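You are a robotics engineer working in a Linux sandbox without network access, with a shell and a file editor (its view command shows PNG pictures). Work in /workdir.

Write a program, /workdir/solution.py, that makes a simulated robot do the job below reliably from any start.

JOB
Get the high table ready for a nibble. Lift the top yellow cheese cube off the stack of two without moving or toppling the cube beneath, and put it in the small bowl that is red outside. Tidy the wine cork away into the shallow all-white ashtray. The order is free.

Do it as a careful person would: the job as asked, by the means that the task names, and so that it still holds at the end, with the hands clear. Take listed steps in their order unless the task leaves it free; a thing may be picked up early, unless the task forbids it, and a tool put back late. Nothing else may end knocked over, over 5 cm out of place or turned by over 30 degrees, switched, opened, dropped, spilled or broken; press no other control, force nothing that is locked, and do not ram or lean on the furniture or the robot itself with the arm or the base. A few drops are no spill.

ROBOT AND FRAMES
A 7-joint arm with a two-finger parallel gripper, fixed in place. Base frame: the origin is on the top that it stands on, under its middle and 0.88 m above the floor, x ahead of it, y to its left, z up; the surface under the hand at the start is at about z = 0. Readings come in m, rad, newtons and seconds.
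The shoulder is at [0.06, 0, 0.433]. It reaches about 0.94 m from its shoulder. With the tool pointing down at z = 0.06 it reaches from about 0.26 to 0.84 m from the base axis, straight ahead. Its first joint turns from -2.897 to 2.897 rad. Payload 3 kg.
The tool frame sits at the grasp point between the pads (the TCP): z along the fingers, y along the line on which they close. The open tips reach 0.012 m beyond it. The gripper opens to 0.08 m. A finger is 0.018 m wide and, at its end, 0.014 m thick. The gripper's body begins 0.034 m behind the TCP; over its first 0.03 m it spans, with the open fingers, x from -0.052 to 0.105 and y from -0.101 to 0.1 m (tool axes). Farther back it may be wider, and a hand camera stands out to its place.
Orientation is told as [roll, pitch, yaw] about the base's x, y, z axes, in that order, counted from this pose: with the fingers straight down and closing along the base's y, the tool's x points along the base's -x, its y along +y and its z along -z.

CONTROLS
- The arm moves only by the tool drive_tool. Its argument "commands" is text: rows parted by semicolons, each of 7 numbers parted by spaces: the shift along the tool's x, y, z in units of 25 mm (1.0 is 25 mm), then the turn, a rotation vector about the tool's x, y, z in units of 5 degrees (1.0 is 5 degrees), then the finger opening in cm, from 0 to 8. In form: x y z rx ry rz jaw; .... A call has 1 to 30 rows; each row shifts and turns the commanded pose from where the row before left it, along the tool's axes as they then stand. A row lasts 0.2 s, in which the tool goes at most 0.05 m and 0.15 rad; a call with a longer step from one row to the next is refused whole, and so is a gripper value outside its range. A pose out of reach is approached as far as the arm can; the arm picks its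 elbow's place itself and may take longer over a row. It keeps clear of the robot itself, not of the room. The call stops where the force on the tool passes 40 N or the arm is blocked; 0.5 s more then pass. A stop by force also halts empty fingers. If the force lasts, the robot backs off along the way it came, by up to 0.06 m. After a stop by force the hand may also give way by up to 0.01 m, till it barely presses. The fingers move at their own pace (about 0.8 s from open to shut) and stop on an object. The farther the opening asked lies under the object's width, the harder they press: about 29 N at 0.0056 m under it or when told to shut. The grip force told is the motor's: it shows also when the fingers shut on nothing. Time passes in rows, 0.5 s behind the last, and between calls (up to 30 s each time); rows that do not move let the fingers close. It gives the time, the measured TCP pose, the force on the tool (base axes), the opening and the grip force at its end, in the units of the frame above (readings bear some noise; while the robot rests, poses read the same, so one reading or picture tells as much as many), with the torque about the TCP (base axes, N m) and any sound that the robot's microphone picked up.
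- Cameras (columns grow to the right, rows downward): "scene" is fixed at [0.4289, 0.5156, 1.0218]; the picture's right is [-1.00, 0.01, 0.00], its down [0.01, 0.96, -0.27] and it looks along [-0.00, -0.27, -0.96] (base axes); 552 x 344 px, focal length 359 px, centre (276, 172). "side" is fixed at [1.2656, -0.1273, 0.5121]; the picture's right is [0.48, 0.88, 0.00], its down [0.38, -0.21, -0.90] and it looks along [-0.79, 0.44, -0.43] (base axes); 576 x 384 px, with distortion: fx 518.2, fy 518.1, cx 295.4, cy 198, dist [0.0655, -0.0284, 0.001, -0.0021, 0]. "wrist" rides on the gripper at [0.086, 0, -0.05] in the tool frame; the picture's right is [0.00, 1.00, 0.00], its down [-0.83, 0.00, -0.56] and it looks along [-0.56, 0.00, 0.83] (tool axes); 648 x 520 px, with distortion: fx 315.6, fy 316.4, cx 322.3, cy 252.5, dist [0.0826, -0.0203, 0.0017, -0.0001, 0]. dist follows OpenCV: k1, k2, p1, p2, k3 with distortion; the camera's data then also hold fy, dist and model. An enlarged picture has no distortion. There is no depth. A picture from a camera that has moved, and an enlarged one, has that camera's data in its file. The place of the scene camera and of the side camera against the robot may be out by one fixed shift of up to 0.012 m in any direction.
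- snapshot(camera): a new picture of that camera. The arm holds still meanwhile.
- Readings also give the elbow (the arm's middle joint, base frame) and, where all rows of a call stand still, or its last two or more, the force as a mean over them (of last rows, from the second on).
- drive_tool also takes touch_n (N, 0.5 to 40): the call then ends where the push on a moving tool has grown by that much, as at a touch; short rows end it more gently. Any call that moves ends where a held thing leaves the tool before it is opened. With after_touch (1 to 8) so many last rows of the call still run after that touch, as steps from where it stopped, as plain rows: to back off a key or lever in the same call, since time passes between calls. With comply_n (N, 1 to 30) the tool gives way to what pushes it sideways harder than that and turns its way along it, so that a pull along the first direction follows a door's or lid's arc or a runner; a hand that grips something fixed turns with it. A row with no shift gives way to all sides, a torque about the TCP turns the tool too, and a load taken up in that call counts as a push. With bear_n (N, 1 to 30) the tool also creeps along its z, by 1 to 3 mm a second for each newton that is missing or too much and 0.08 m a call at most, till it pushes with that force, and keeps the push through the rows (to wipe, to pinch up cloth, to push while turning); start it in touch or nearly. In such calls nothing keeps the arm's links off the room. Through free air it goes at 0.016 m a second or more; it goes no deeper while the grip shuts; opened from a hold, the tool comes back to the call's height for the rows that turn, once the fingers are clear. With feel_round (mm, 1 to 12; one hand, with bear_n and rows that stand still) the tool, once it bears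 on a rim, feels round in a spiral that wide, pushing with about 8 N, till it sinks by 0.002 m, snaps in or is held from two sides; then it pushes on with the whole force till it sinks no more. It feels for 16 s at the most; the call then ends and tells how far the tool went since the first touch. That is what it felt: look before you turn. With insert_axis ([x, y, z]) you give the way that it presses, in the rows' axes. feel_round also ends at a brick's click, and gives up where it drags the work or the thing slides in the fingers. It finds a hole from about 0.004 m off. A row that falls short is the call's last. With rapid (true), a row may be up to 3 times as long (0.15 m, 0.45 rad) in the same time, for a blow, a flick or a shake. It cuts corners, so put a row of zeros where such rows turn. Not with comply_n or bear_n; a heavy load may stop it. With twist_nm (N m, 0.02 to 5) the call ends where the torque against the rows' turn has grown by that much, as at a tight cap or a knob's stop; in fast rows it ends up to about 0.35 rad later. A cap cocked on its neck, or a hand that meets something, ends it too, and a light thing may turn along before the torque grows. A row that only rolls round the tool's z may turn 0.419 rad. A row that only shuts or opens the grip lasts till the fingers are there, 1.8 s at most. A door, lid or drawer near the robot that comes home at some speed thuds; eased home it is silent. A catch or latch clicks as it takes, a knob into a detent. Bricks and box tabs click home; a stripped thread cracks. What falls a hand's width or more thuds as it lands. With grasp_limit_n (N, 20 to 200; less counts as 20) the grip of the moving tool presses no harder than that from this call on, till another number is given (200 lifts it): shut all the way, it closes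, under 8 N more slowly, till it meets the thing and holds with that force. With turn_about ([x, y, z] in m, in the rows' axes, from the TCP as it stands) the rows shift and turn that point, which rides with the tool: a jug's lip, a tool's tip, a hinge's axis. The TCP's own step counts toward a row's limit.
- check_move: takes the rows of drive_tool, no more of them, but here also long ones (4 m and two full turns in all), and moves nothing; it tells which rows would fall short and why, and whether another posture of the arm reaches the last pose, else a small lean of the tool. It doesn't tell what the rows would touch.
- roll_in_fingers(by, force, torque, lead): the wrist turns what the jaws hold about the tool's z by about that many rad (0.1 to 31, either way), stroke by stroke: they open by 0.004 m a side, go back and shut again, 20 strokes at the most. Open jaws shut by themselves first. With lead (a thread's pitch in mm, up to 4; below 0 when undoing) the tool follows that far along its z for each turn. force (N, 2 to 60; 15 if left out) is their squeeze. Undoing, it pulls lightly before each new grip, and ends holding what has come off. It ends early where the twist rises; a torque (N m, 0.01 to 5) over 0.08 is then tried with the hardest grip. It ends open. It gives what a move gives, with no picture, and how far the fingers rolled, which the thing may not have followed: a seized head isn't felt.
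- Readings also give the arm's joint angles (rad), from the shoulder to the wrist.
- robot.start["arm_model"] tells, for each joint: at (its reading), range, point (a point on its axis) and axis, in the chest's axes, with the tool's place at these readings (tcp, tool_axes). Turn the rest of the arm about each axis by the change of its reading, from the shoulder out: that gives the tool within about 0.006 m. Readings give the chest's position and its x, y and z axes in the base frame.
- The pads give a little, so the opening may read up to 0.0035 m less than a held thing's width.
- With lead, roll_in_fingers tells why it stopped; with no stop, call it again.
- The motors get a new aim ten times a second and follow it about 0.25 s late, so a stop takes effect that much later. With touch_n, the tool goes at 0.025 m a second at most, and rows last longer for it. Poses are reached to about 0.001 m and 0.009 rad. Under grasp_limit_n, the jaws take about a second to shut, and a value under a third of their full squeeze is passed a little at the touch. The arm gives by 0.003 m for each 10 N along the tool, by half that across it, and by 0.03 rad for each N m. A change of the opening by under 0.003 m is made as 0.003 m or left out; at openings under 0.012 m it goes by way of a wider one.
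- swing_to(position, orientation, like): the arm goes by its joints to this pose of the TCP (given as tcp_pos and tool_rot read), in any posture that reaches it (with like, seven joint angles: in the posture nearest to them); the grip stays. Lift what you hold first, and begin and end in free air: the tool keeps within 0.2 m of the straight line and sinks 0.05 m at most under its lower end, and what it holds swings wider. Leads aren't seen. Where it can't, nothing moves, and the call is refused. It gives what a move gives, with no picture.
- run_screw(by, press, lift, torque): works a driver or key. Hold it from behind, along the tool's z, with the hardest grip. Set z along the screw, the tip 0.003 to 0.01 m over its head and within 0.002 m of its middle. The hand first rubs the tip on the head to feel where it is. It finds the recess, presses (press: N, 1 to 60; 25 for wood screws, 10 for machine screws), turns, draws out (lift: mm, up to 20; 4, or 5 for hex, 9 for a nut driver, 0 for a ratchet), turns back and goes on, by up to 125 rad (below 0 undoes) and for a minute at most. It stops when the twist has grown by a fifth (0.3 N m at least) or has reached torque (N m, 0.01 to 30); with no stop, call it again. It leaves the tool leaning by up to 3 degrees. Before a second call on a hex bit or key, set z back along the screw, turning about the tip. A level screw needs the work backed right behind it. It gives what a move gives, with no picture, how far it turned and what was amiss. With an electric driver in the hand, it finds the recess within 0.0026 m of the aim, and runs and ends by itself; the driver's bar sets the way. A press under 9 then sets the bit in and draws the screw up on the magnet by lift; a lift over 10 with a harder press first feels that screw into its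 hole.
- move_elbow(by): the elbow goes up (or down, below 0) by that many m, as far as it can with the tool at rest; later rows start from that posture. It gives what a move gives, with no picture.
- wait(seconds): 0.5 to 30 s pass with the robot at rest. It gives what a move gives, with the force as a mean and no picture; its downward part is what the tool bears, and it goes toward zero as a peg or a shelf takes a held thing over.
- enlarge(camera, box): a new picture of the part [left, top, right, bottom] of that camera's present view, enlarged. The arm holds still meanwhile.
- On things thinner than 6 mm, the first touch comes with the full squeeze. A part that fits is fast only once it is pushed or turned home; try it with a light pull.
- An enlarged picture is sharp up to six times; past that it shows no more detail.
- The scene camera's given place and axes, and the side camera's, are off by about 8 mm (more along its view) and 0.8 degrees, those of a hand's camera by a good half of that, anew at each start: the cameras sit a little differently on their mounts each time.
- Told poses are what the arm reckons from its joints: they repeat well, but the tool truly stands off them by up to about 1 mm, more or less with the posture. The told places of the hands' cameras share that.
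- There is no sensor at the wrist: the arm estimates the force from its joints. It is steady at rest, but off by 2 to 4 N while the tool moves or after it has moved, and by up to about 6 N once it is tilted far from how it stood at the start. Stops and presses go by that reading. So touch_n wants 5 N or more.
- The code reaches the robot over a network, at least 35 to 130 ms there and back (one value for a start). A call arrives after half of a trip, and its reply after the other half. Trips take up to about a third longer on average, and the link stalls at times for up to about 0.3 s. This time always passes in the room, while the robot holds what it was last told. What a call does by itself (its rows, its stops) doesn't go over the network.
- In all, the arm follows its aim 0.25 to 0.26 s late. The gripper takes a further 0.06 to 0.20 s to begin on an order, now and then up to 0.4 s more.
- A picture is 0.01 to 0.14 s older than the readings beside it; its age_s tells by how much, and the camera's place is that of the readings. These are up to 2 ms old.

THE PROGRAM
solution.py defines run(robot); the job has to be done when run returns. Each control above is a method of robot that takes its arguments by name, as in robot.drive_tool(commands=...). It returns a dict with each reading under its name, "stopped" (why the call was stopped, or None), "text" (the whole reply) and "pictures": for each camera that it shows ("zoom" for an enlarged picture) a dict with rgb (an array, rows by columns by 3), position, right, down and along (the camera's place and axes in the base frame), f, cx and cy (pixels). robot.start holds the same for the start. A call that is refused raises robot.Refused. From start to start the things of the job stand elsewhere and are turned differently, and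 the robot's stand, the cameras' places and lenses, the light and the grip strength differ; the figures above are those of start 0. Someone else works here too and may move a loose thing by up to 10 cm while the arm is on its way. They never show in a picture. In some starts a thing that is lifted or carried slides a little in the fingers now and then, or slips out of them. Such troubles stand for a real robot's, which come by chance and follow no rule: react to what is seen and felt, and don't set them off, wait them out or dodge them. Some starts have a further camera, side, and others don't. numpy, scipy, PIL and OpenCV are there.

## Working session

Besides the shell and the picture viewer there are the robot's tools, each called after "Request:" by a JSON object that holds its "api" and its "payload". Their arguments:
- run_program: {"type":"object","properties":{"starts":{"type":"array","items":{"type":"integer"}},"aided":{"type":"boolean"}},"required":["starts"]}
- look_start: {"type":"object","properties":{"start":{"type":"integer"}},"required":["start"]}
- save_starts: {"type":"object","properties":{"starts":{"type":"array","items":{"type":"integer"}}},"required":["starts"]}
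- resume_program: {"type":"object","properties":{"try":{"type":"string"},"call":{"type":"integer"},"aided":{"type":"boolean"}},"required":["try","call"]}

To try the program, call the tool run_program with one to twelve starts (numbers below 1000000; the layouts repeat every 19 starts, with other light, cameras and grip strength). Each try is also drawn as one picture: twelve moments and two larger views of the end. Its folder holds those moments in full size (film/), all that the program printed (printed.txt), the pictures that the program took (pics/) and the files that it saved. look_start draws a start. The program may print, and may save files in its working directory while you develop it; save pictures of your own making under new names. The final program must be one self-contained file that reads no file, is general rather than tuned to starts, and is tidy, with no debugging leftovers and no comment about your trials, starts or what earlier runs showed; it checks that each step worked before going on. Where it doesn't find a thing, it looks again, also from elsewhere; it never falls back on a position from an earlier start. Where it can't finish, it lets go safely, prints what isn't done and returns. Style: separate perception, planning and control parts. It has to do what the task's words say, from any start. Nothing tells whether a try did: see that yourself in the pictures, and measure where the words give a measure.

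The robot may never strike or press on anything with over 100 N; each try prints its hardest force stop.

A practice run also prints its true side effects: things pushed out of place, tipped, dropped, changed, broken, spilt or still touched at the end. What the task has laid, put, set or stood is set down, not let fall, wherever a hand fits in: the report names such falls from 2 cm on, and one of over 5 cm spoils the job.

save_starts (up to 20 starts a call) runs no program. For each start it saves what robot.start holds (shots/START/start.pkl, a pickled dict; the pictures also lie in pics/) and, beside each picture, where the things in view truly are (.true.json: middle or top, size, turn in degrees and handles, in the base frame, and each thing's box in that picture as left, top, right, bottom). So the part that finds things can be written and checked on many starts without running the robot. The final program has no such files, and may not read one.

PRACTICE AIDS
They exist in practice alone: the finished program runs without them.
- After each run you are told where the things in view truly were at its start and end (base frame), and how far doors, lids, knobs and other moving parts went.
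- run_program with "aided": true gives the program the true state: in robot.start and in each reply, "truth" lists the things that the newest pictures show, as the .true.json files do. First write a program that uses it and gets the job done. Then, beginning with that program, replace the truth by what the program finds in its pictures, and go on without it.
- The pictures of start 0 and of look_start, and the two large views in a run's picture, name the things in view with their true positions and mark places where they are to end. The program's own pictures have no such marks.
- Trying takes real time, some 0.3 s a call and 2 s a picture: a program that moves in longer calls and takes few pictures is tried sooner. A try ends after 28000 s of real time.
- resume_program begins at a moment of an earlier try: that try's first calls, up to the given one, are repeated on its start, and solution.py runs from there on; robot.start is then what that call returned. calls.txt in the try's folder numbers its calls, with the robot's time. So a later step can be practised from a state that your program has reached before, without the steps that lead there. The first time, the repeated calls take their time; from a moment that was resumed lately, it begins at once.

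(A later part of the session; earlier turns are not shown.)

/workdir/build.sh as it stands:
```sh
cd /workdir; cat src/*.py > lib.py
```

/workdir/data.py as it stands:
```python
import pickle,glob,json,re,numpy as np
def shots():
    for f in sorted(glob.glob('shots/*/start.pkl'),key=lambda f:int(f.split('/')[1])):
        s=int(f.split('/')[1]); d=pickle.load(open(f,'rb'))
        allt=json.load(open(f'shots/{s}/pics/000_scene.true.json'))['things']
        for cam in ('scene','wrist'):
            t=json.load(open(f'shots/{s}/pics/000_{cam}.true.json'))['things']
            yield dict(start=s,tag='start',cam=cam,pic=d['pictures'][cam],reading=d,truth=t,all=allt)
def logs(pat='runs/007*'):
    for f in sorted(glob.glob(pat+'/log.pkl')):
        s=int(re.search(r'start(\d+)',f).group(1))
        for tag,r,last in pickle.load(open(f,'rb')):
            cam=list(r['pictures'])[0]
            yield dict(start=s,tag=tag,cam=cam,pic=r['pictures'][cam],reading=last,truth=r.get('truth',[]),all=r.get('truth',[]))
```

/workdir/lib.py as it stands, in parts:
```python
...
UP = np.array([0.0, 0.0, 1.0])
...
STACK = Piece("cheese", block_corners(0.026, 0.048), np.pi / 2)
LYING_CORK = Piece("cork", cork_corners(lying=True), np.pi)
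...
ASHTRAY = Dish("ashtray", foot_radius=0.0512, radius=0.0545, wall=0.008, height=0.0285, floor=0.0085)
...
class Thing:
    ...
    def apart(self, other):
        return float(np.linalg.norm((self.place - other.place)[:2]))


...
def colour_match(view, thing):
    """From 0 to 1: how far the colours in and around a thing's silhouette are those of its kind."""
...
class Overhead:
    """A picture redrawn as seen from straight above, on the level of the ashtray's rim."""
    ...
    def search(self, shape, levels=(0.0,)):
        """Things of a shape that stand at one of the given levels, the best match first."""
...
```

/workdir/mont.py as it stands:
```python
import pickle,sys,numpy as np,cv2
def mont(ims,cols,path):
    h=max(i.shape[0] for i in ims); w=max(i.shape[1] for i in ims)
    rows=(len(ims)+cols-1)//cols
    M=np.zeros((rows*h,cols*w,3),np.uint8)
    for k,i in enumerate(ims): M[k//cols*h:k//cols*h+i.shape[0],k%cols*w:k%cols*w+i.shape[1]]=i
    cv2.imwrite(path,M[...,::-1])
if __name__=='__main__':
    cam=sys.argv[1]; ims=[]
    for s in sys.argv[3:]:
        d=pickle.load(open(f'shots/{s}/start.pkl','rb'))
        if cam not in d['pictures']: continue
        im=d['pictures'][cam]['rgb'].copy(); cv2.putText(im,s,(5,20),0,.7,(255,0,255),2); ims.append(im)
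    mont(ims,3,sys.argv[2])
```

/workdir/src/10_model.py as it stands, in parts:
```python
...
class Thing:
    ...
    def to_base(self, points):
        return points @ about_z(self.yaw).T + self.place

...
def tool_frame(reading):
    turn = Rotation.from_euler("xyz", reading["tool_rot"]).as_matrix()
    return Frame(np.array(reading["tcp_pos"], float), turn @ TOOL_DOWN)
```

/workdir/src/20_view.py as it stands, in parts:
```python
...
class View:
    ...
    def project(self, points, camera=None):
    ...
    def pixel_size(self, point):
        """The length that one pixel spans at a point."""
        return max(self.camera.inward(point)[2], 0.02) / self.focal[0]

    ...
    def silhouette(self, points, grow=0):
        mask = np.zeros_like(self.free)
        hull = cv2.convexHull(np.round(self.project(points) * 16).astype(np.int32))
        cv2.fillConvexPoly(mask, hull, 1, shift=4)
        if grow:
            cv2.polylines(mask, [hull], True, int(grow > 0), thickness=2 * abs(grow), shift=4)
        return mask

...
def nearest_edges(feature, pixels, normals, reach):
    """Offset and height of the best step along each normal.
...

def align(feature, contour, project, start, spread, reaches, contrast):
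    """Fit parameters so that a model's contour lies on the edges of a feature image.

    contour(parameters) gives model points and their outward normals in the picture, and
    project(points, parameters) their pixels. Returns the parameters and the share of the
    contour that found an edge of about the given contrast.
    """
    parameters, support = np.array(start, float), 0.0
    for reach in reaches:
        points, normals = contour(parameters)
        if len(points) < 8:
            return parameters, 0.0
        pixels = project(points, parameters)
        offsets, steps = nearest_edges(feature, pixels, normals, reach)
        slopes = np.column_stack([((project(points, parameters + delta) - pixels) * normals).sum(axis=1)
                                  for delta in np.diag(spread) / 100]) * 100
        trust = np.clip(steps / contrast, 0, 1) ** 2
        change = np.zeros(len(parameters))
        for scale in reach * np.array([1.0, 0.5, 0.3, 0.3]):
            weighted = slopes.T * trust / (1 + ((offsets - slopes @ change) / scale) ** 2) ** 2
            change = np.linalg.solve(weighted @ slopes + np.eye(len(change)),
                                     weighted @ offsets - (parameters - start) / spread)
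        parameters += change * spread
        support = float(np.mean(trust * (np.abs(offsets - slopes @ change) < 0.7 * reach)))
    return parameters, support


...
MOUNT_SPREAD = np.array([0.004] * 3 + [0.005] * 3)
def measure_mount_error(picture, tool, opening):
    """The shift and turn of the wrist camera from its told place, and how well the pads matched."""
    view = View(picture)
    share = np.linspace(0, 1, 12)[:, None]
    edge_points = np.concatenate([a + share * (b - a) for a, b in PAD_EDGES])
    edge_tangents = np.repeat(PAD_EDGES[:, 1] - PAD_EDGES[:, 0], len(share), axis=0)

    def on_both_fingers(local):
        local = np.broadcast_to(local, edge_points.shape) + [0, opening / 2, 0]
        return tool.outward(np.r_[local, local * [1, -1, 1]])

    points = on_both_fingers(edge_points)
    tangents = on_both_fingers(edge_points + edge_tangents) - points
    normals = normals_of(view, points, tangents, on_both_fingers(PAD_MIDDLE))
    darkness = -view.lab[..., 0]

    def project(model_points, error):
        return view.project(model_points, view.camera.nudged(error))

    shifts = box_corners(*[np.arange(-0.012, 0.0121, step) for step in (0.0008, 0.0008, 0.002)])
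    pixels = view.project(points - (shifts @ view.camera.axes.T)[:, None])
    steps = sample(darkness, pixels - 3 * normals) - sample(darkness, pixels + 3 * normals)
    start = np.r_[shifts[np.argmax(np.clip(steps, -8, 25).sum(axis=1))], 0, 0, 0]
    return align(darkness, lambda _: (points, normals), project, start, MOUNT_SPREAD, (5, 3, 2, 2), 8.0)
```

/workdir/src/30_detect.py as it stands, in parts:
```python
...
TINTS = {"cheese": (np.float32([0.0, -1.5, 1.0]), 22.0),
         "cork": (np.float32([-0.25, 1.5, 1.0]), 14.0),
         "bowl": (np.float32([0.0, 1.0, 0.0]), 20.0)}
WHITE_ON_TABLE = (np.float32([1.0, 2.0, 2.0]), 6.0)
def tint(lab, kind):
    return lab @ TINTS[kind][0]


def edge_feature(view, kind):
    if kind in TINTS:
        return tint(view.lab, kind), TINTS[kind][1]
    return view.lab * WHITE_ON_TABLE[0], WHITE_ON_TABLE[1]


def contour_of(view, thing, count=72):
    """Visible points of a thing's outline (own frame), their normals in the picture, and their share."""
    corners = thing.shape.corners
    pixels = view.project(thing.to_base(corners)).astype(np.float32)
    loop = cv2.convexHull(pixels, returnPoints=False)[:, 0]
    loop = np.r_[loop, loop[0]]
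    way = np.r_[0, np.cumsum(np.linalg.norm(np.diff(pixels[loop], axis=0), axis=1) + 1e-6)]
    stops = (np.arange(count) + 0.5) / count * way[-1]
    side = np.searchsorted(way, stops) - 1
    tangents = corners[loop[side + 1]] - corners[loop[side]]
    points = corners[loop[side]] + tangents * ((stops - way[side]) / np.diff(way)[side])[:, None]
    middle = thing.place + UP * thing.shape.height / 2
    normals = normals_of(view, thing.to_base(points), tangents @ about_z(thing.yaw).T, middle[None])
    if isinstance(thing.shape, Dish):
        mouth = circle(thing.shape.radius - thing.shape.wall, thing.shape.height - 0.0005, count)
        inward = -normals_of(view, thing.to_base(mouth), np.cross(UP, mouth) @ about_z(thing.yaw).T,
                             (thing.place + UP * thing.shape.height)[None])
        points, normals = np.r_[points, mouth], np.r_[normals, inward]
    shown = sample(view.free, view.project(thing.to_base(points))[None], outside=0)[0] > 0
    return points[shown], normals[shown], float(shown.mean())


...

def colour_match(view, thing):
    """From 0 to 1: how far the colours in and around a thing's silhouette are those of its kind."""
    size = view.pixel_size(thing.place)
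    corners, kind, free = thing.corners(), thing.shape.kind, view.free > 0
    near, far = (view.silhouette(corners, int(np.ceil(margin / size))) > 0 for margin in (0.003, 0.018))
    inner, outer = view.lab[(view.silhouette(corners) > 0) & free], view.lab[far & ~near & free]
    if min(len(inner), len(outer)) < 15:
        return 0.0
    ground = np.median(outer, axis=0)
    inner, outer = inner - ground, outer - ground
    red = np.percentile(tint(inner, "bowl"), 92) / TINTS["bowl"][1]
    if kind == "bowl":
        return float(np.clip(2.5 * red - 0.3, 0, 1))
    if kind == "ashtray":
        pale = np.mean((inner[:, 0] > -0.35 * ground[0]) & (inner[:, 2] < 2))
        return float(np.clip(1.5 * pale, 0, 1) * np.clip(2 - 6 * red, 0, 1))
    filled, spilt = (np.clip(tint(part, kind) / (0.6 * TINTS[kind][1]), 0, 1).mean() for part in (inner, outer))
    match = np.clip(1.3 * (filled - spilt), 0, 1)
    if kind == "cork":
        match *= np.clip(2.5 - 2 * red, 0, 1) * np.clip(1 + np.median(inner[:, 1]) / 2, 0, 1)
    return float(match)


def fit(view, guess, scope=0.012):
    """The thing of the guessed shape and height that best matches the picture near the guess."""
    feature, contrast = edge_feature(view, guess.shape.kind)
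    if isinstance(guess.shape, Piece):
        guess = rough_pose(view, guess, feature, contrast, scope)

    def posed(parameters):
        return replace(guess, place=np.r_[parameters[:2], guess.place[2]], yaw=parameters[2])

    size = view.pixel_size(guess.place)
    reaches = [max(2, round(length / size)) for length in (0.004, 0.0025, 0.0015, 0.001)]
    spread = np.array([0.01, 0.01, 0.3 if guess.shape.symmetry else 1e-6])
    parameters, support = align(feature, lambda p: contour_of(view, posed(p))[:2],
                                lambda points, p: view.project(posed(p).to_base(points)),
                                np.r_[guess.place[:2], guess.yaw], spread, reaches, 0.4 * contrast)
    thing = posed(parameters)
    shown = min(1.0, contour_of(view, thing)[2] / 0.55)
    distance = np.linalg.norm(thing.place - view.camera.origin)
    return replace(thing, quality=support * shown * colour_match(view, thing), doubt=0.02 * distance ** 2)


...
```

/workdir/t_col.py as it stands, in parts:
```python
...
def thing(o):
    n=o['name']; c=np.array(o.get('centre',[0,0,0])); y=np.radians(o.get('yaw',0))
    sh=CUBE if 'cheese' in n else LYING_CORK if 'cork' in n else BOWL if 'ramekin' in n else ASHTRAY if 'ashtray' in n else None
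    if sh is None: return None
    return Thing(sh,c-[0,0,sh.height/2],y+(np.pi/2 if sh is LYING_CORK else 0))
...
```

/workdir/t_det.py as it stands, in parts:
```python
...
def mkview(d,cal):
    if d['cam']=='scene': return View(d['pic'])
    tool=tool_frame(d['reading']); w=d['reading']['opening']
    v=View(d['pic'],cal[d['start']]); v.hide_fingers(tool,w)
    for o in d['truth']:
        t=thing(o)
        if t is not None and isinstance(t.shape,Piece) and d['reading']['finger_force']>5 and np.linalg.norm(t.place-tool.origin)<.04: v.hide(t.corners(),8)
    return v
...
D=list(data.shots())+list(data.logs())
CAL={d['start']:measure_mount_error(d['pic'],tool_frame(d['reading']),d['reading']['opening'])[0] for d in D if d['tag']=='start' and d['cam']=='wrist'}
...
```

View /workdir/viz/f1.png

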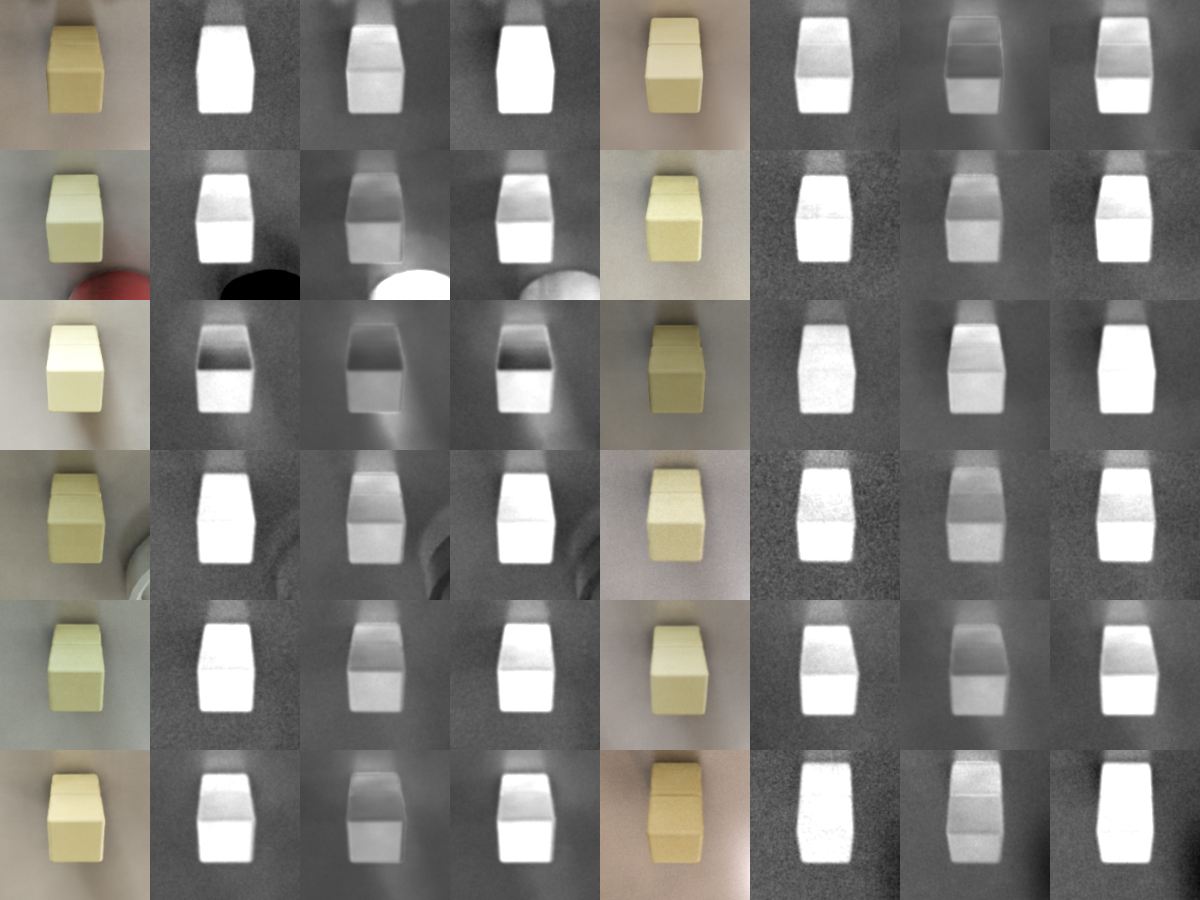

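View /workdir/viz/f.png

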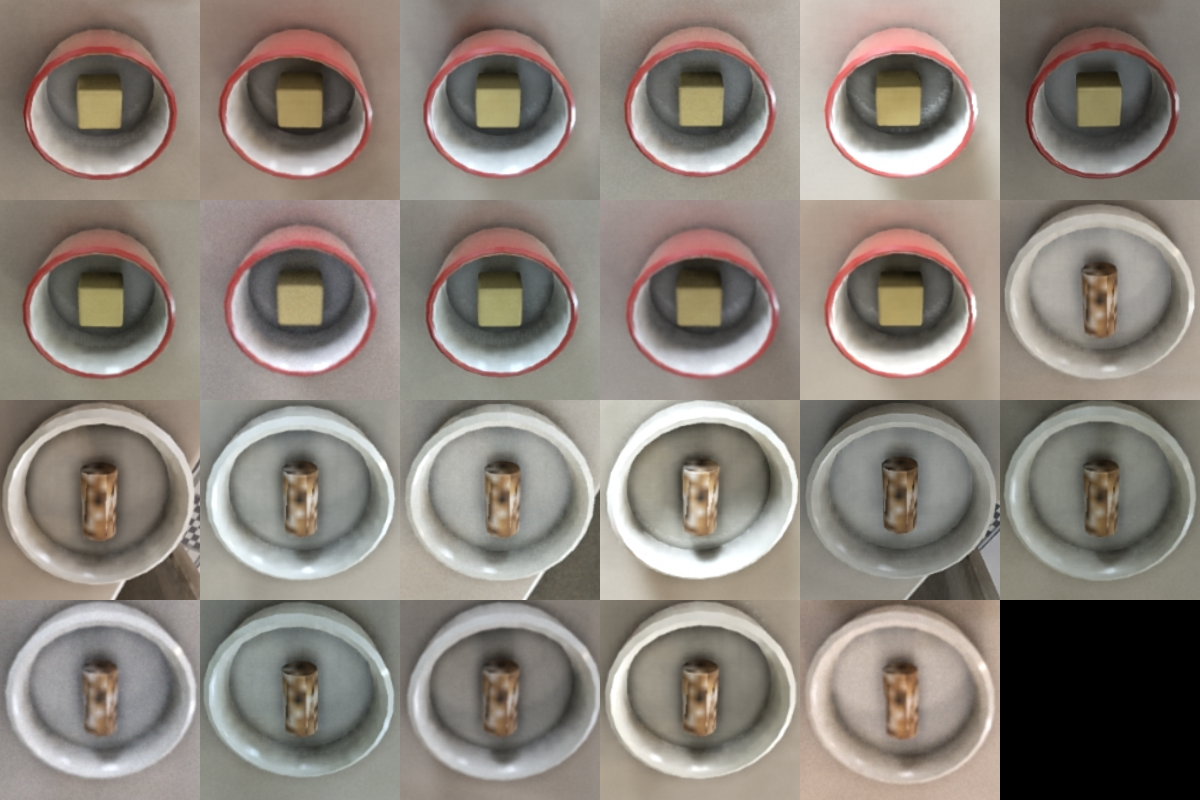

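```bash
cd /workdir && python - <<'E'
p='src/30_detect.py'; s=open(p).read()
a=s.index('def edge_feature'); b=s.index('def contour_of')
s=s[:a]+'''def surroundings(view, thing, near=0.003, far=0.018):
    """The colours in a band round a thing's silhouette."""
    size = view.pixel_size(thing.place)
    inner, outer = (view.silhouette(thing.corners(), int(np.ceil(margin / size))) for margin in (near, far))
    return view.lab[(outer > inner) & (view.free > 0)]


def edge_feature(view, guess):
    """An image in which the outline of the guessed thing shows as a step, and that step's usual size."""
    kind = guess.shape.kind
    if kind == "ashtray":
        return view.lab * WHITE_ON_TABLE[0], WHITE_ON_TABLE[1]
    if kind == "bowl":
        return tint(view.lab, kind), TINTS[kind][1]
    around = surroundings(view, guess, 0.008, 0.025)
    ground = np.median(around, axis=0) if len(around) else view.lab[0, 0]
    level = (tint(view.lab, kind) - tint(ground, kind)) / TINTS[kind][1]
    if kind == "cheese":
        glare = np.clip((view.lab[..., 0] - max(ground[0] + 8, 92)) / 6, 0, 1)
        return np.clip(np.maximum(level, glare), 0, 1.3), 1.0
    blemish = 1 + 2 * round(0.003 / view.pixel_size(guess.place))
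    disc = cv2.getStructuringElement(cv2.MORPH_ELLIPSE, (blemish, blemish))
    return cv2.morphologyEx(np.clip(level, 0, 1), cv2.MORPH_CLOSE, disc), 0.8


'''+s[b:]
s=s.replace('edge_feature(view, guess.shape.kind)','edge_feature(view, guess)')
s=s.replace('''    size = view.pixel_size(thing.place)
    corners, kind, free = thing.corners(), thing.shape.kind, view.free > 0
    near, far = (view.silhouette(corners, int(np.ceil(margin / size))) > 0 for margin in (0.003, 0.018))
    inner, outer = view.lab[(view.silhouette(corners) > 0) & free], view.lab[far & ~near & free]
''','''    kind = thing.shape.kind
    inner, outer = view.lab[(view.silhouette(thing.corners()) & view.free) > 0], surroundings(view, thing)
''')
open(p,'w').write(s)
E
sh build.sh; python t_det.py | grep -v -e '^bowl' -e '^ashtray'
cat > t_bad.py <<'E'
from t_det import *
from mont import mont
R=pickle.load(open('det.pkl','rb')); ims=[]
for kind in sys.argv[1:]:
    S=sorted([r for r in R if r['kind']==kind],key=lambda r:-r['bad']); seen=set(); n=0
    for r in S:
        key=(r['start']%19,r['cam'],tuple((r['badp'][:2]*8).round()))
        if key in seen: continue
        seen.add(key); d=D[r['i']]; v=mkview(d,CAL); c=v.project(r['badp'][None]+UP*.01)[0]; h=int(.09/v.pixel_size(r['badp'])); size=150;k=size/2/h
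        im=cv2.warpAffine(d['pic']['rgb'],np.array([[k,0,size/2-k*c[0]],[0,k,size/2-k*c[1]]]),(size,size))
        cv2.putText(im,f"{r['start']} {r['cam'][0]} {r['bad']:.2f}",(2,12),0,.45,(255,0,255),1); ims.append(im); n+=1
        if n==16: break
mont(ims,8,'viz/f.png')
E
python t_bad.py cork cheese ashtray
```

```text
time [0.18 0.88]
cheese  scene  n= 80 q [0.47 0.99 1.  ] bad [0.42 0.72] err [0.98 0.87] [11.46 10.3 ] [28.53 27.57] yaw 4.0
cheese  wstart n= 80 q [0.   0.   0.99] bad [0.39 0.67] err [0.66 0.36] [2.72 1.88] [16.65  9.68] yaw 36.5
cheese  look   n= 12 q [0.66 0.97 1.  ] bad [0.   0.12] err [-0.23  0.12] [0.86 0.51] [1.6  1.52] yaw 1.0
cheese  hover  n= 12 q [0.76 0.78 0.97] bad [0. 0.] err [-0.61  0.11] [0.66 0.5 ] [1.64 1.31] yaw 0.7
cheese  pre    n= 12 q [0.09 0.26 0.7 ] bad [0.14 0.16] err [-0.96  0.39] [0.73 0.48] [1.97 1.23] yaw 3.7
cork    scene  n= 80 q [0.   0.67 0.88] bad [0.75 0.97] err [0.54 0.77] [11.98 10.42] [31.15 27.29] yaw 71.1
cork    wstart n= 80 q [0.  0.  0.6] bad [0.42 0.7 ] err [0.79 0.51] [1.83 1.43] [5.53 4.53] yaw 10.3
cork    look   n= 12 q [0.54 0.58 0.63] bad [0.7  0.72] err [ 0.26 -0.17] [0.6  0.61] [1.21 1.23] yaw 2.6
cork    hover  n= 12 q [0.49 0.58 0.63] bad [0.36 0.44] err [-0.22  0.25] [0.81 0.72] [1.36 1.55] yaw 0.8
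cork    pre    n= 12 q [0.   0.42 0.55] bad [0.   0.35] err [-0.08  0.41] [1.58 0.91] [3.34 2.25] yaw 1.3
cork    other  n=116 q [0. 0. 0.] bad [0.41 0.63] err [-0.62  0.38] [0.75 0.66] [1.67 1.4 ] yaw 5.5
```

View /workdir/viz/f.png

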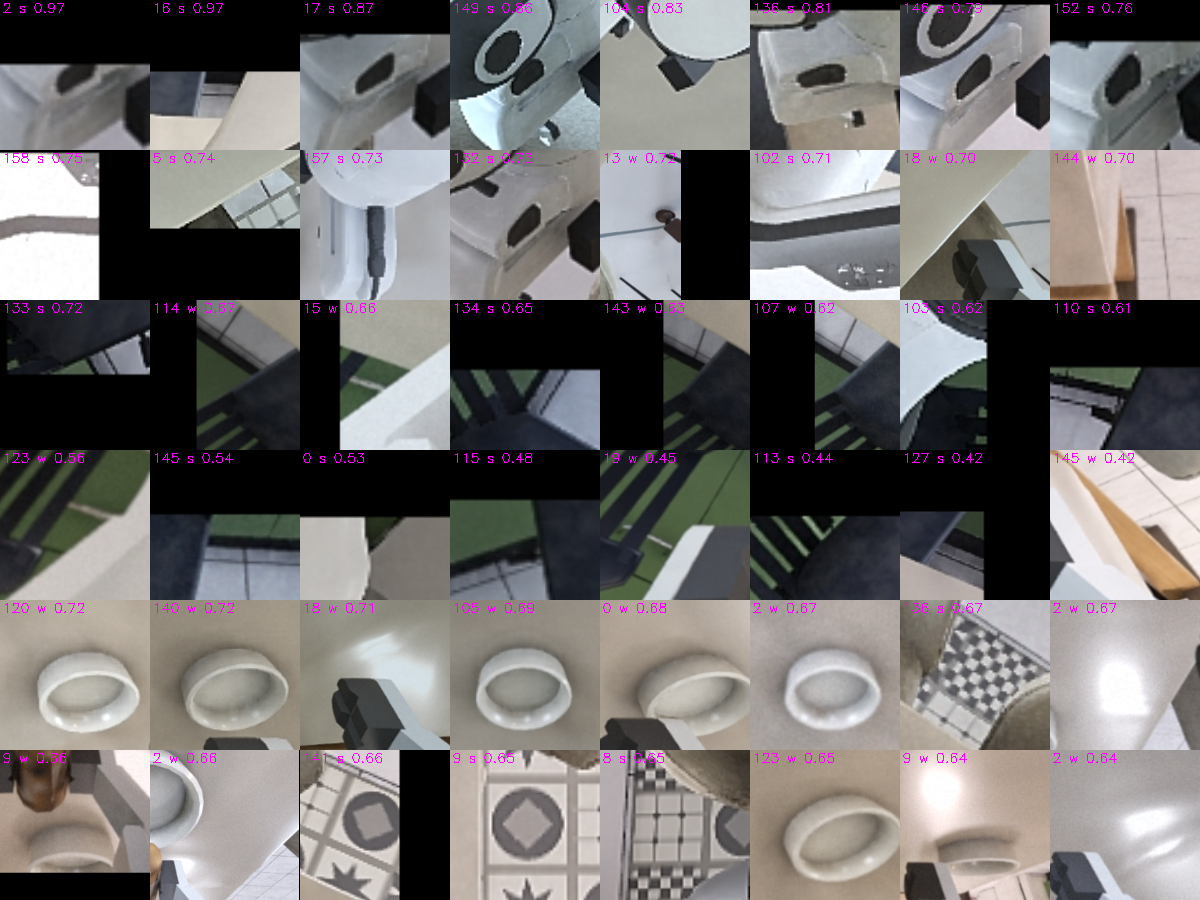

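```bash
cd /workdir && cat > t_stat.py <<'E'
from t_det import *
import lib
def stats(v,f):
    inner=v.lab[(v.silhouette(f.corners())&v.free)>0]; outer=surroundings(v,f,.004,.02)
    if min(len(inner),len(outer))<15: return None
    g=np.median(outer,0); dev=np.linalg.norm((outer-g)*[.35,1,1],axis=1)
    return [f.quality,colour_match(v,f),*g,*np.median(inner,0),*(np.median(inner,0)-g),np.percentile(dev,50),np.percentile(dev,70)]
def work(i):
    d=D[i]; v=mkview(d,CAL); o=Overhead(v); out=[]
    T=[t for t in map(thing,d['all']) if t is not None]
    for sh in (ASHTRAY,STACK,LYING_CORK):
        if sh is STACK and not d['tag'].startswith(('start','top_look','top_hover','top_pre')): continue
        if sh is LYING_CORK and d['tag'] in('cork_lift','ashtray_look2','ashtray_hover','ashtray_in','ashtray_after','end'): continue
        tr=[t for t in T if t.shape.kind==sh.kind]; got=False
        for f in o.search(sh):
            if f.quality<.35: continue
            ok=bool(tr) and f.apart(tr[0])<.07
            if ok and got: continue
            got|=ok; s=stats(v,f)
            if s: out.append((sh.kind,ok,s))
    return out
R=sum(Pool(2).map(work,range(len(D)),8),[])
np.set_printoptions(precision=2)
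for k in ('cork','cheese','ashtray'):
  for ok in (True,False):
    S=np.array([r[2] for r in R if r[0]==k and r[1]==ok]); print(k,ok,len(S),'q col | ground | inner | diff | dev50 dev70'); print(np.percentile(S,[0,3,50,97,100] if ok else [3,25,50,75,97],axis=0))
E
python t_stat.py; python - <<'E'
import data,numpy as np
from t_col import thing
for d in data.shots():
    if d['cam']=='scene' and d['start']<19:
        T={t.shape.kind:t for t in map(thing,d['all']) if t}
        p=d['reading']['tcp_pos']
        print(d['start'],'tcp',np.round([np.hypot(p[0]-.06,p[1]),np.arctan2(p[1],p[0]-.06),p[2]],2).tolist(),{k:np.round([np.hypot(t.place[0]-.06,t.place[1]),np.arctan2(t.place[1],t.place[0]-.06)],2).tolist() for k,t in T.items()},np.round(d['pic']['position'],2).tolist())
E
```

```text
cork True 174 q col | ground | inner | diff | dev50 dev70
[[  0.35   0.53  37.3   -2.53  -3.05  19.38  -0.01   7.13 -28.01   0.91   1.58   0.65   0.9 ]
 [  0.44   0.81  45.33  -1.81   1.19  32.68   1.46   8.94 -21.14   2.39   3.83   0.72   1.01]
 [  0.74   1.    55.63   1.67   6.3   46.54   4.87  13.38  -9.49   3.33   7.     1.15   1.59]
 [  1.     1.    66.28   4.52  11.04  56.22   8.21  18.02  -0.58   4.31   9.41   4.31   5.64]
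 [  1.     1.    76.45   5.89  11.52  65.74   9.73  18.69   4.21   4.86  14.02   6.89  10.95]]
cork False 224 q col | ground | inner | diff | dev50 dev70
[[  0.35   0.54  33.31  -3.39  -6.13   5.33  -1.81  -4.97 -55.35  -0.47  -6.04   0.76   1.39]
 [  0.39   0.69  51.8   -0.24  -1.4   18.46   0.17  -0.61 -43.55   0.08   0.48   1.99   4.25]
 [  0.44   0.76  62.32   0.7    1.8   32.31   0.93   2.97 -34.16   0.93   1.82   2.96   6.42]
 [  0.54   0.86  71.65   1.91   5.65  44.06   4.93   8.54 -12.05   3.42   4.47   5.78  11.19]
 [  0.77   1.    92.14   3.96  16.1   59.31  10.64  22.27   4.     8.93  11.1   14.34  19.36]]
cheese True 174 q col | ground | inner | diff | dev50 dev70
[[ 0.44  0.67 46.12 -3.33 -4.03 49.32 -9.94 11.92 -3.34 -6.66  0.48  0.68  0.96]
 [ 0.67  1.   49.38 -2.38  0.12 61.5  -7.86 17.22  3.74 -5.96 13.13  0.85  1.13]
 [ 1.    1.   59.9   1.3   6.47 74.18 -2.53 24.09 14.37 -3.86 17.5   1.44  2.  ]
 [ 1.    1.   72.99  4.39 11.65 88.74  1.08 30.27 19.15 -2.37 22.16  2.99  4.  ]
 [ 1.    1.   95.09  5.91 12.92 98.62  3.62 33.94 23.69 -0.89 23.5   4.32  5.76]]
cheese False 41 q col | ground | inner | diff | dev50 dev70
[[  0.35   0.59   9.34  -1.97  -6.33  18.77 -14.25   3.64 -42.24 -14.8    4.66   1.     3.43]
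 [  0.37   0.7   13.2   -0.27  -3.76  28.34 -12.03   8.11   0.43 -11.77   8.53   2.31   7.67]
 [  0.39   0.79  21.42   0.45  -1.66  33.65 -10.69  10.19  12.08  -9.81  11.66   4.55  13.2 ]
 [  0.53   0.89  33.97   0.83   0.35  36.96  -7.72  13.75  21.26  -8.33  14.92   7.93  16.95]
 [  0.67   1.    81.71   3.03   6.28  65.85   8.06  29.09  30.96   4.61  24.68  10.62  26.86]]
ashtray True 247 q col | ground | inner | diff | dev50 dev70
[[  0.37   0.73  40.7   -2.91  -4.    41.13  -4.58  -5.73 -20.87  -3.78  -9.44   0.68   0.85]
 [  0.46   1.    47.76  -2.35   1.83  52.66  -4.01  -1.8   -6.91  -2.06  -5.15   1.08   1.61]
 [  0.75   1.    58.26   1.2    6.48  66.02  -0.38   3.03   8.28  -1.59  -2.95   2.05   2.97]
 [  0.95   1.    72.47   4.62  11.18  80.26   2.99   8.1   15.81  -0.77  -1.     4.21   6.24]
 [  0.99   1.    91.85   6.09  12.61  98.58   4.45   9.86  21.12   0.03   1.25   5.97   9.61]]
ashtray False 168 q col | ground | inner | diff | dev50 dev70
[[  0.36   0.7   30.94  -3.31  -2.69  23.33  -3.87  -6.6  -19.23  -1.05 -10.09   0.93   1.49]
 [  0.42   1.    56.52  -0.21   1.34  56.29  -0.38  -0.8   -3.98  -0.27  -2.8    1.51   2.67]
 [  0.48   1.    64.85   0.93   4.28  67.93   0.84   2.37   2.46  -0.09  -1.03   2.49   5.36]
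 [  0.55   1.    70.79   1.88   7.09  77.88   1.75   6.09   8.81   0.17  -0.1    4.85   8.18]
 [  0.66   1.    81.18   4.7   10.95  87.67   4.59  11.73  18.57   0.76   1.17  10.37  15.02]]
0 tcp [0.41, 0.67, 0.26] {'cheese': [0.43, 0.56], 'bowl': [0.65, 0.17], 'cork': [0.41, 0.95], 'ashtray': [0.81, 0.76]} [0.43, 0.52, 1.02]
1 tcp [0.43, -0.58, 0.36] {'cheese': [0.38, -0.43], 'bowl': [0.8, -0.19], 'cork': [0.33, 0.0], 'ashtray': [0.37, 0.37]} [0.63, 0.33, 1.36]
2 tcp [0.51, 1.2, 0.36] {'cheese': [0.44, 0.48], 'bowl': [0.78, 0.34], 'cork': [0.4, 0.86], 'ashtray': [0.78, 0.77]} [0.69, 0.11, 1.01]
3 tcp [0.36, 0.96, 0.36] {'cheese': [0.44, 0.65], 'bowl': [0.63, 0.47], 'cork': [0.42, 1.03], 'ashtray': [0.71, 0.93]} [0.38, 0.5, 0.94]
4 tcp [0.55, 1.75, 0.36] {'cheese': [0.42, 0.7], 'bowl': [0.6, 1.02], 'cork': [0.41, 1.1], 'ashtray': [0.73, 0.89]} [-0.05, 0.55, 0.98]
5 tcp [0.43, 0.35, 0.27] {'cheese': [0.42, 0.6], 'bowl': [0.74, 0.49], 'cork': [0.4, 1.0], 'ashtray': [0.52, 0.98]} [0.39, 0.4, 1.02]
6 tcp [0.4, 1.03, 0.31] {'cheese': [0.41, 0.61], 'bowl': [0.53, 0.39], 'cork': [0.4, 1.01], 'ashtray': [0.8, 0.86]} [0.59, 0.6, 0.96]
7 tcp [0.45, 0.71, 0.28] {'cheese': [0.46, 0.64], 'bowl': [0.62, 0.68], 'cork': [0.44, 1.0], 'ashtray': [0.75, 0.91]} [0.2, 0.52, 0.93]
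8 tcp [0.47, 1.43, 0.27] {'cheese': [0.37, 0.72], 'bowl': [0.68, 0.66], 'cork': [0.36, 1.16], 'ashtray': [0.67, 1.12]} [0.2, 0.2, 1.02]
9 tcp [0.41, 0.67, 0.27] {'cheese': [0.45, 0.67], 'bowl': [0.83, 0.72], 'cork': [0.42, 1.05], 'ashtray': [0.75, 1.0]} [0.5, 0.38, 1.39]
10 tcp [0.51, 0.86, 0.26] {'cheese': [0.39, 0.72], 'bowl': [0.58, 0.41], 'cork': [0.37, 1.15], 'ashtray': [0.62, 0.97]} [0.49, 0.14, 0.98]
11 tcp [0.44, 0.76, 0.26] {'cheese': [0.45, -0.18], 'bowl': [0.64, -0.19], 'cork': [0.41, 0.19], 'ashtray': [0.63, 0.16]} [0.54, 0.37, 0.95]
12 tcp [0.44, 0.28, 0.31] {'cheese': [0.42, 0.75], 'bowl': [0.76, 0.58], 'cork': [0.41, 1.15], 'ashtray': [0.73, 0.94]} [0.47, 0.29, 1.02]
13 tcp [0.44, 1.24, 0.33] {'cheese': [0.39, 0.78], 'bowl': [0.49, 0.86], 'cork': [0.37, 1.2], 'ashtray': [0.6, 1.1]} [0.4, 0.07, 0.88]
14 tcp [0.43, 0.03, 0.26] {'cheese': [0.45, 0.68], 'bowl': [0.81, 0.65], 'cork': [0.42, 1.05], 'ashtray': [0.68, 1.01]} [0.33, 0.5, 1.0]
15 tcp [0.4, 1.55, 0.29] {'cheese': [0.4, 0.69], 'bowl': [0.75, 0.41], 'cork': [0.4, 1.11], 'ashtray': [0.65, 1.16]} [0.36, 0.23, 1.09]
16 tcp [0.44, 0.77, 0.31] {'cheese': [0.42, 0.75], 'bowl': [0.67, 0.71], 'cork': [0.4, 1.15], 'ashtray': [0.52, 1.0]} [0.11, 0.45, 0.93]
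17 tcp [0.47, 1.34, 0.29] {'cheese': [0.41, 0.61], 'bowl': [0.59, 0.45], 'cork': [0.4, 1.01], 'ashtray': [0.47, 1.26]} [0.53, 0.08, 0.95]
18 tcp [0.45, 1.02, 0.28] {'cheese': [0.37, 0.65], 'bowl': [0.78, 0.55], 'cork': [0.36, 1.1], 'ashtray': [0.44, 0.87]} [0.41, 0.21, 1.04]
```

```bash
cd /workdir && python - <<'E'
p='src/20_view.py'; s=open(p).read()
s=s.replace('''def align(feature''','''def edge_support(feature, pixels, normals, reach, contrast):
    """The share of a contour that lies on an edge which stands out from what is just beyond it."""
    if len(pixels) < 8:
        return 0.0
    on, beyond = (nearest_edges(feature, pixels + gap * normals, normals, reach)[1] for gap in (0, 2 * reach + 4))
    return float(np.clip((on - np.maximum(beyond, 0)) / contrast, 0, 1).mean())


def align(feature''')
s=s.replace('''    project(points, parameters) their pixels. Returns the parameters and the share of the
    contour that found an edge of about the given contrast.
    """
    parameters, support = np.array(start, float), 0.0''','''    project(points, parameters) their pixels. spread is each parameter's likely error.
    """
    parameters = np.array(start, float)''')
s=s.replace("            return parameters, 0.0\n","            break\n")
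s=s.replace('''        support = float(np.mean(trust * (np.abs(offsets - slopes @ change) < 0.7 * reach)))
    return parameters, support
''','''    return parameters
''')
s=s.replace('''    return align(darkness, lambda _: (points, normals), project, start, MOUNT_SPREAD, (5, 3, 2, 2), 8.0)
''','''    error = align(darkness, lambda _: (points, normals), project, start, MOUNT_SPREAD, (5, 3, 2, 2), 8.0)
    return error, edge_support(darkness, project(points, error), normals, 2, 8.0)
''')
open(p,'w').write(s)
p='src/30_detect.py'; s=open(p).read()
a=s.index('def colour_match'); b=s.index('def fit(')
s=s[:a]+'''def ramp(value, none, full):
    return float(np.clip((value - none) / (full - none), 0, 1))


def colour_match(view, thing):
    """From 0 to 1: how far the colours in and around a thing's silhouette are those of its kind."""
    kind = thing.shape.kind
    inner, outer = view.lab[(view.silhouette(thing.corners()) & view.free) > 0], surroundings(view, thing)
    if min(len(inner), len(outer)) < 15:
        return 0.0
    colour, ground = np.median(inner, axis=0), np.median(outer, axis=0)
    inner, outer = inner - ground, outer - ground
    clutter = np.percentile(np.linalg.norm(outer * [0.35, 1, 1], axis=1), 70)
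    setting = (0.4 + 0.6 * ramp(clutter, 14, 6)) * ramp(ground[0], 18, 30)
    redness = np.percentile(tint(inner, "bowl"), 92)
    if kind == "bowl":
        return setting * ramp(redness, 2.5, 10)
    lighter, redder, yellower = colour - ground
    if kind == "ashtray":
        return setting * ramp(redness, 7, 3.5) * ramp(lighter, -25, -10) * ramp(yellower, 3, 0)
    filled, spilt = (np.clip(tint(part, kind) / (0.6 * TINTS[kind][1]), 0, 1).mean() for part in (inner, outer))
    match = setting * ramp(filled - spilt, 0, 0.7)
    if kind == "cheese":
        return match * ramp(colour[0], 25, 42)
    return match * ramp(redness, 25, 15) * ramp(redder, 0, 2) * ramp(colour[2], 3, 8) * ramp(lighter, -40, -28)


'''+s[b:]
s=s.replace("parameters, support = align(feature, lambda p: contour_of(view, posed(p))[:2],\n                                lambda points, p: view.project(posed(p).to_base(points)),\n                                np.r_[","parameters = align(feature, lambda p: contour_of(view, posed(p))[:2],\n                       lambda points, p: view.project(posed(p).to_base(points)),\n                       np.r_[")
s=s.replace('''    shown = min(1.0, contour_of(view, thing)[2] / 0.55)
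''','''    points, normals, shown = contour_of(view, thing)
    support = edge_support(feature, view.project(thing.to_base(points)), normals, reaches[-2], 0.4 * contrast)
''').replace("quality=support * shown * colour_match(view, thing), doubt=0.02 * distance ** 2)","quality=support * ramp(shown, 0, 0.55) * colour_match(view, thing),\n                   doubt=0.03 * distance ** 2)")
open(p,'w').write(s)
E
sed -i 's/tol=.045 if d\[.cam.\]==.scene. else .02/tol=.05/' t_det.py
sh build.sh; python t_det.py; python t_bad.py cork cheese ashtray; python - <<'E'
from t_det import *
S=[measure_mount_error(d['pic'],tool_frame(d['reading']),d['reading']['opening'])[1] for d in D if d['tag']=='start' and d['cam']=='wrist']
print(np.percentile(S,[0,5,50]))
E
```

```text
time [0.19 0.93]
bowl    scene  n= 92 q [0.   0.69 0.92] bad [0.   0.02] err [1.95 0.68] [12.09 10.37] [27.96 26.61] yaw 0.0
bowl    wstart n= 80 q [0.   0.   0.98] bad [0.16 0.22] err [ 2.39 -0.42] [3.5  2.48] [14.59  8.23] yaw 0.0
bowl    look   n= 23 q [0.9  0.91 0.93] bad [0.01 0.02] err [-0.32 -0.03] [1.04 0.56] [3.46 1.26] yaw 0.0
bowl    hover  n= 11 q [0.84 0.86 0.88] bad [0.   0.01] err [0.02 0.22] [0.91 0.54] [1.64 1.5 ] yaw 0.0
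bowl    in     n= 11 q [0.02 0.67 0.76] bad [0. 0.] err [1.02 0.1 ] [1.1  0.55] [3.24 1.35] yaw 0.0
bowl    after  n= 11 q [0.9  0.91 0.93] bad [0.01 0.03] err [-0.63 -0.29] [0.72 0.6 ] [1.36 1.37] yaw 0.0
bowl    other  n=156 q [0. 0. 0.] bad [0.07 0.18] err [1.63 0.49] [2.88 1.29] [8.1 3.1] yaw 0.0
ashtray scene  n= 92 q [0.   0.66 1.  ] bad [0.56 0.89] err [2.75 0.97] [11.72 10.59] [31.31 26.9 ] yaw 0.0
ashtray wstart n= 80 q [0.   0.   0.75] bad [0.33 0.71] err [ 3.76 -2.88] [6.12 8.03] [32.15 31.54] yaw 0.0
ashtray look   n= 24 q [0.67 0.7  0.74] bad [0.38 0.55] err [0.19 0.13] [0.87 0.66] [1.73 1.66] yaw 0.0
ashtray hover  n= 12 q [0.67 0.68 0.72] bad [0.47 0.5 ] err [0.08 0.15] [0.79 0.62] [1.55 1.54] yaw 0.0
ashtray in     n= 12 q [0.   0.07 0.71] bad [0. 0.] err [ 0.42 -0.05] [0.58 0.56] [1.32 1.22] yaw 0.0
ashtray after  n= 12 q [0.71 0.71 0.76] bad [0.36 0.44] err [ 0.23 -0.05] [0.9  0.66] [1.41 1.55] yaw 0.0
ashtray other  n=152 q [0. 0. 0.] bad [0.39 0.62] err [ 0.88 -1.15] [3.03 3.47] [11.88 21.59] yaw 0.0
cheese  scene  n= 80 q [0.6 1.  1. ] bad [0.17 0.26] err [0.98 0.87] [11.46 10.3 ] [28.53 27.57] yaw 4.0
cheese  wstart n= 80 q [0. 0. 1.] bad [0.1  0.26] err [0.67 0.36] [2.72 1.88] [16.65  9.68] yaw 36.5
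cheese  look   n= 12 q [0.73 1.   1.  ] bad [0.   0.11] err [-0.23  0.12] [0.86 0.51] [1.6  1.52] yaw 1.0
cheese  hover  n= 12 q [0.89 0.99 1.  ] bad [0. 0.] err [-0.61  0.11] [0.66 0.5 ] [1.64 1.31] yaw 0.7
cheese  pre    n= 12 q [0.12 0.35 0.98] bad [0. 0.] err [-0.96  0.39] [0.73 0.48] [1.97 1.23] yaw 3.7
cork    scene  n= 80 q [0.   0.84 1.  ] bad [0.58 0.79] err [1.03 0.56] [11.67 10.33] [31.15 27.29] yaw 11.0
cork    wstart n= 80 q [0.  0.  0.8] bad [0.33 0.82] err [0.83 0.51] [1.84 1.42] [5.53 3.53] yaw 10.7
cork    look   n= 12 q [0.79 0.79 0.82] bad [0.19 0.2 ] err [ 0.26 -0.17] [0.6  0.61] [1.21 1.23] yaw 2.6
cork    hover  n= 12 q [0.79 0.83 0.85] bad [0.12 0.12] err [-0.22  0.25] [0.81 0.72] [1.36 1.55] yaw 0.8
cork    pre    n= 12 q [0.   0.6  0.79] bad [0.   0.28] err [-0.08  0.41] [1.58 0.91] [3.34 2.25] yaw 1.3
cork    other  n=116 q [0. 0. 0.] bad [0.09 0.27] err [-0.7   0.25] [0.79 0.83] [1.93 1.85] yaw 5.5
[0.77 0.8  0.95]
```

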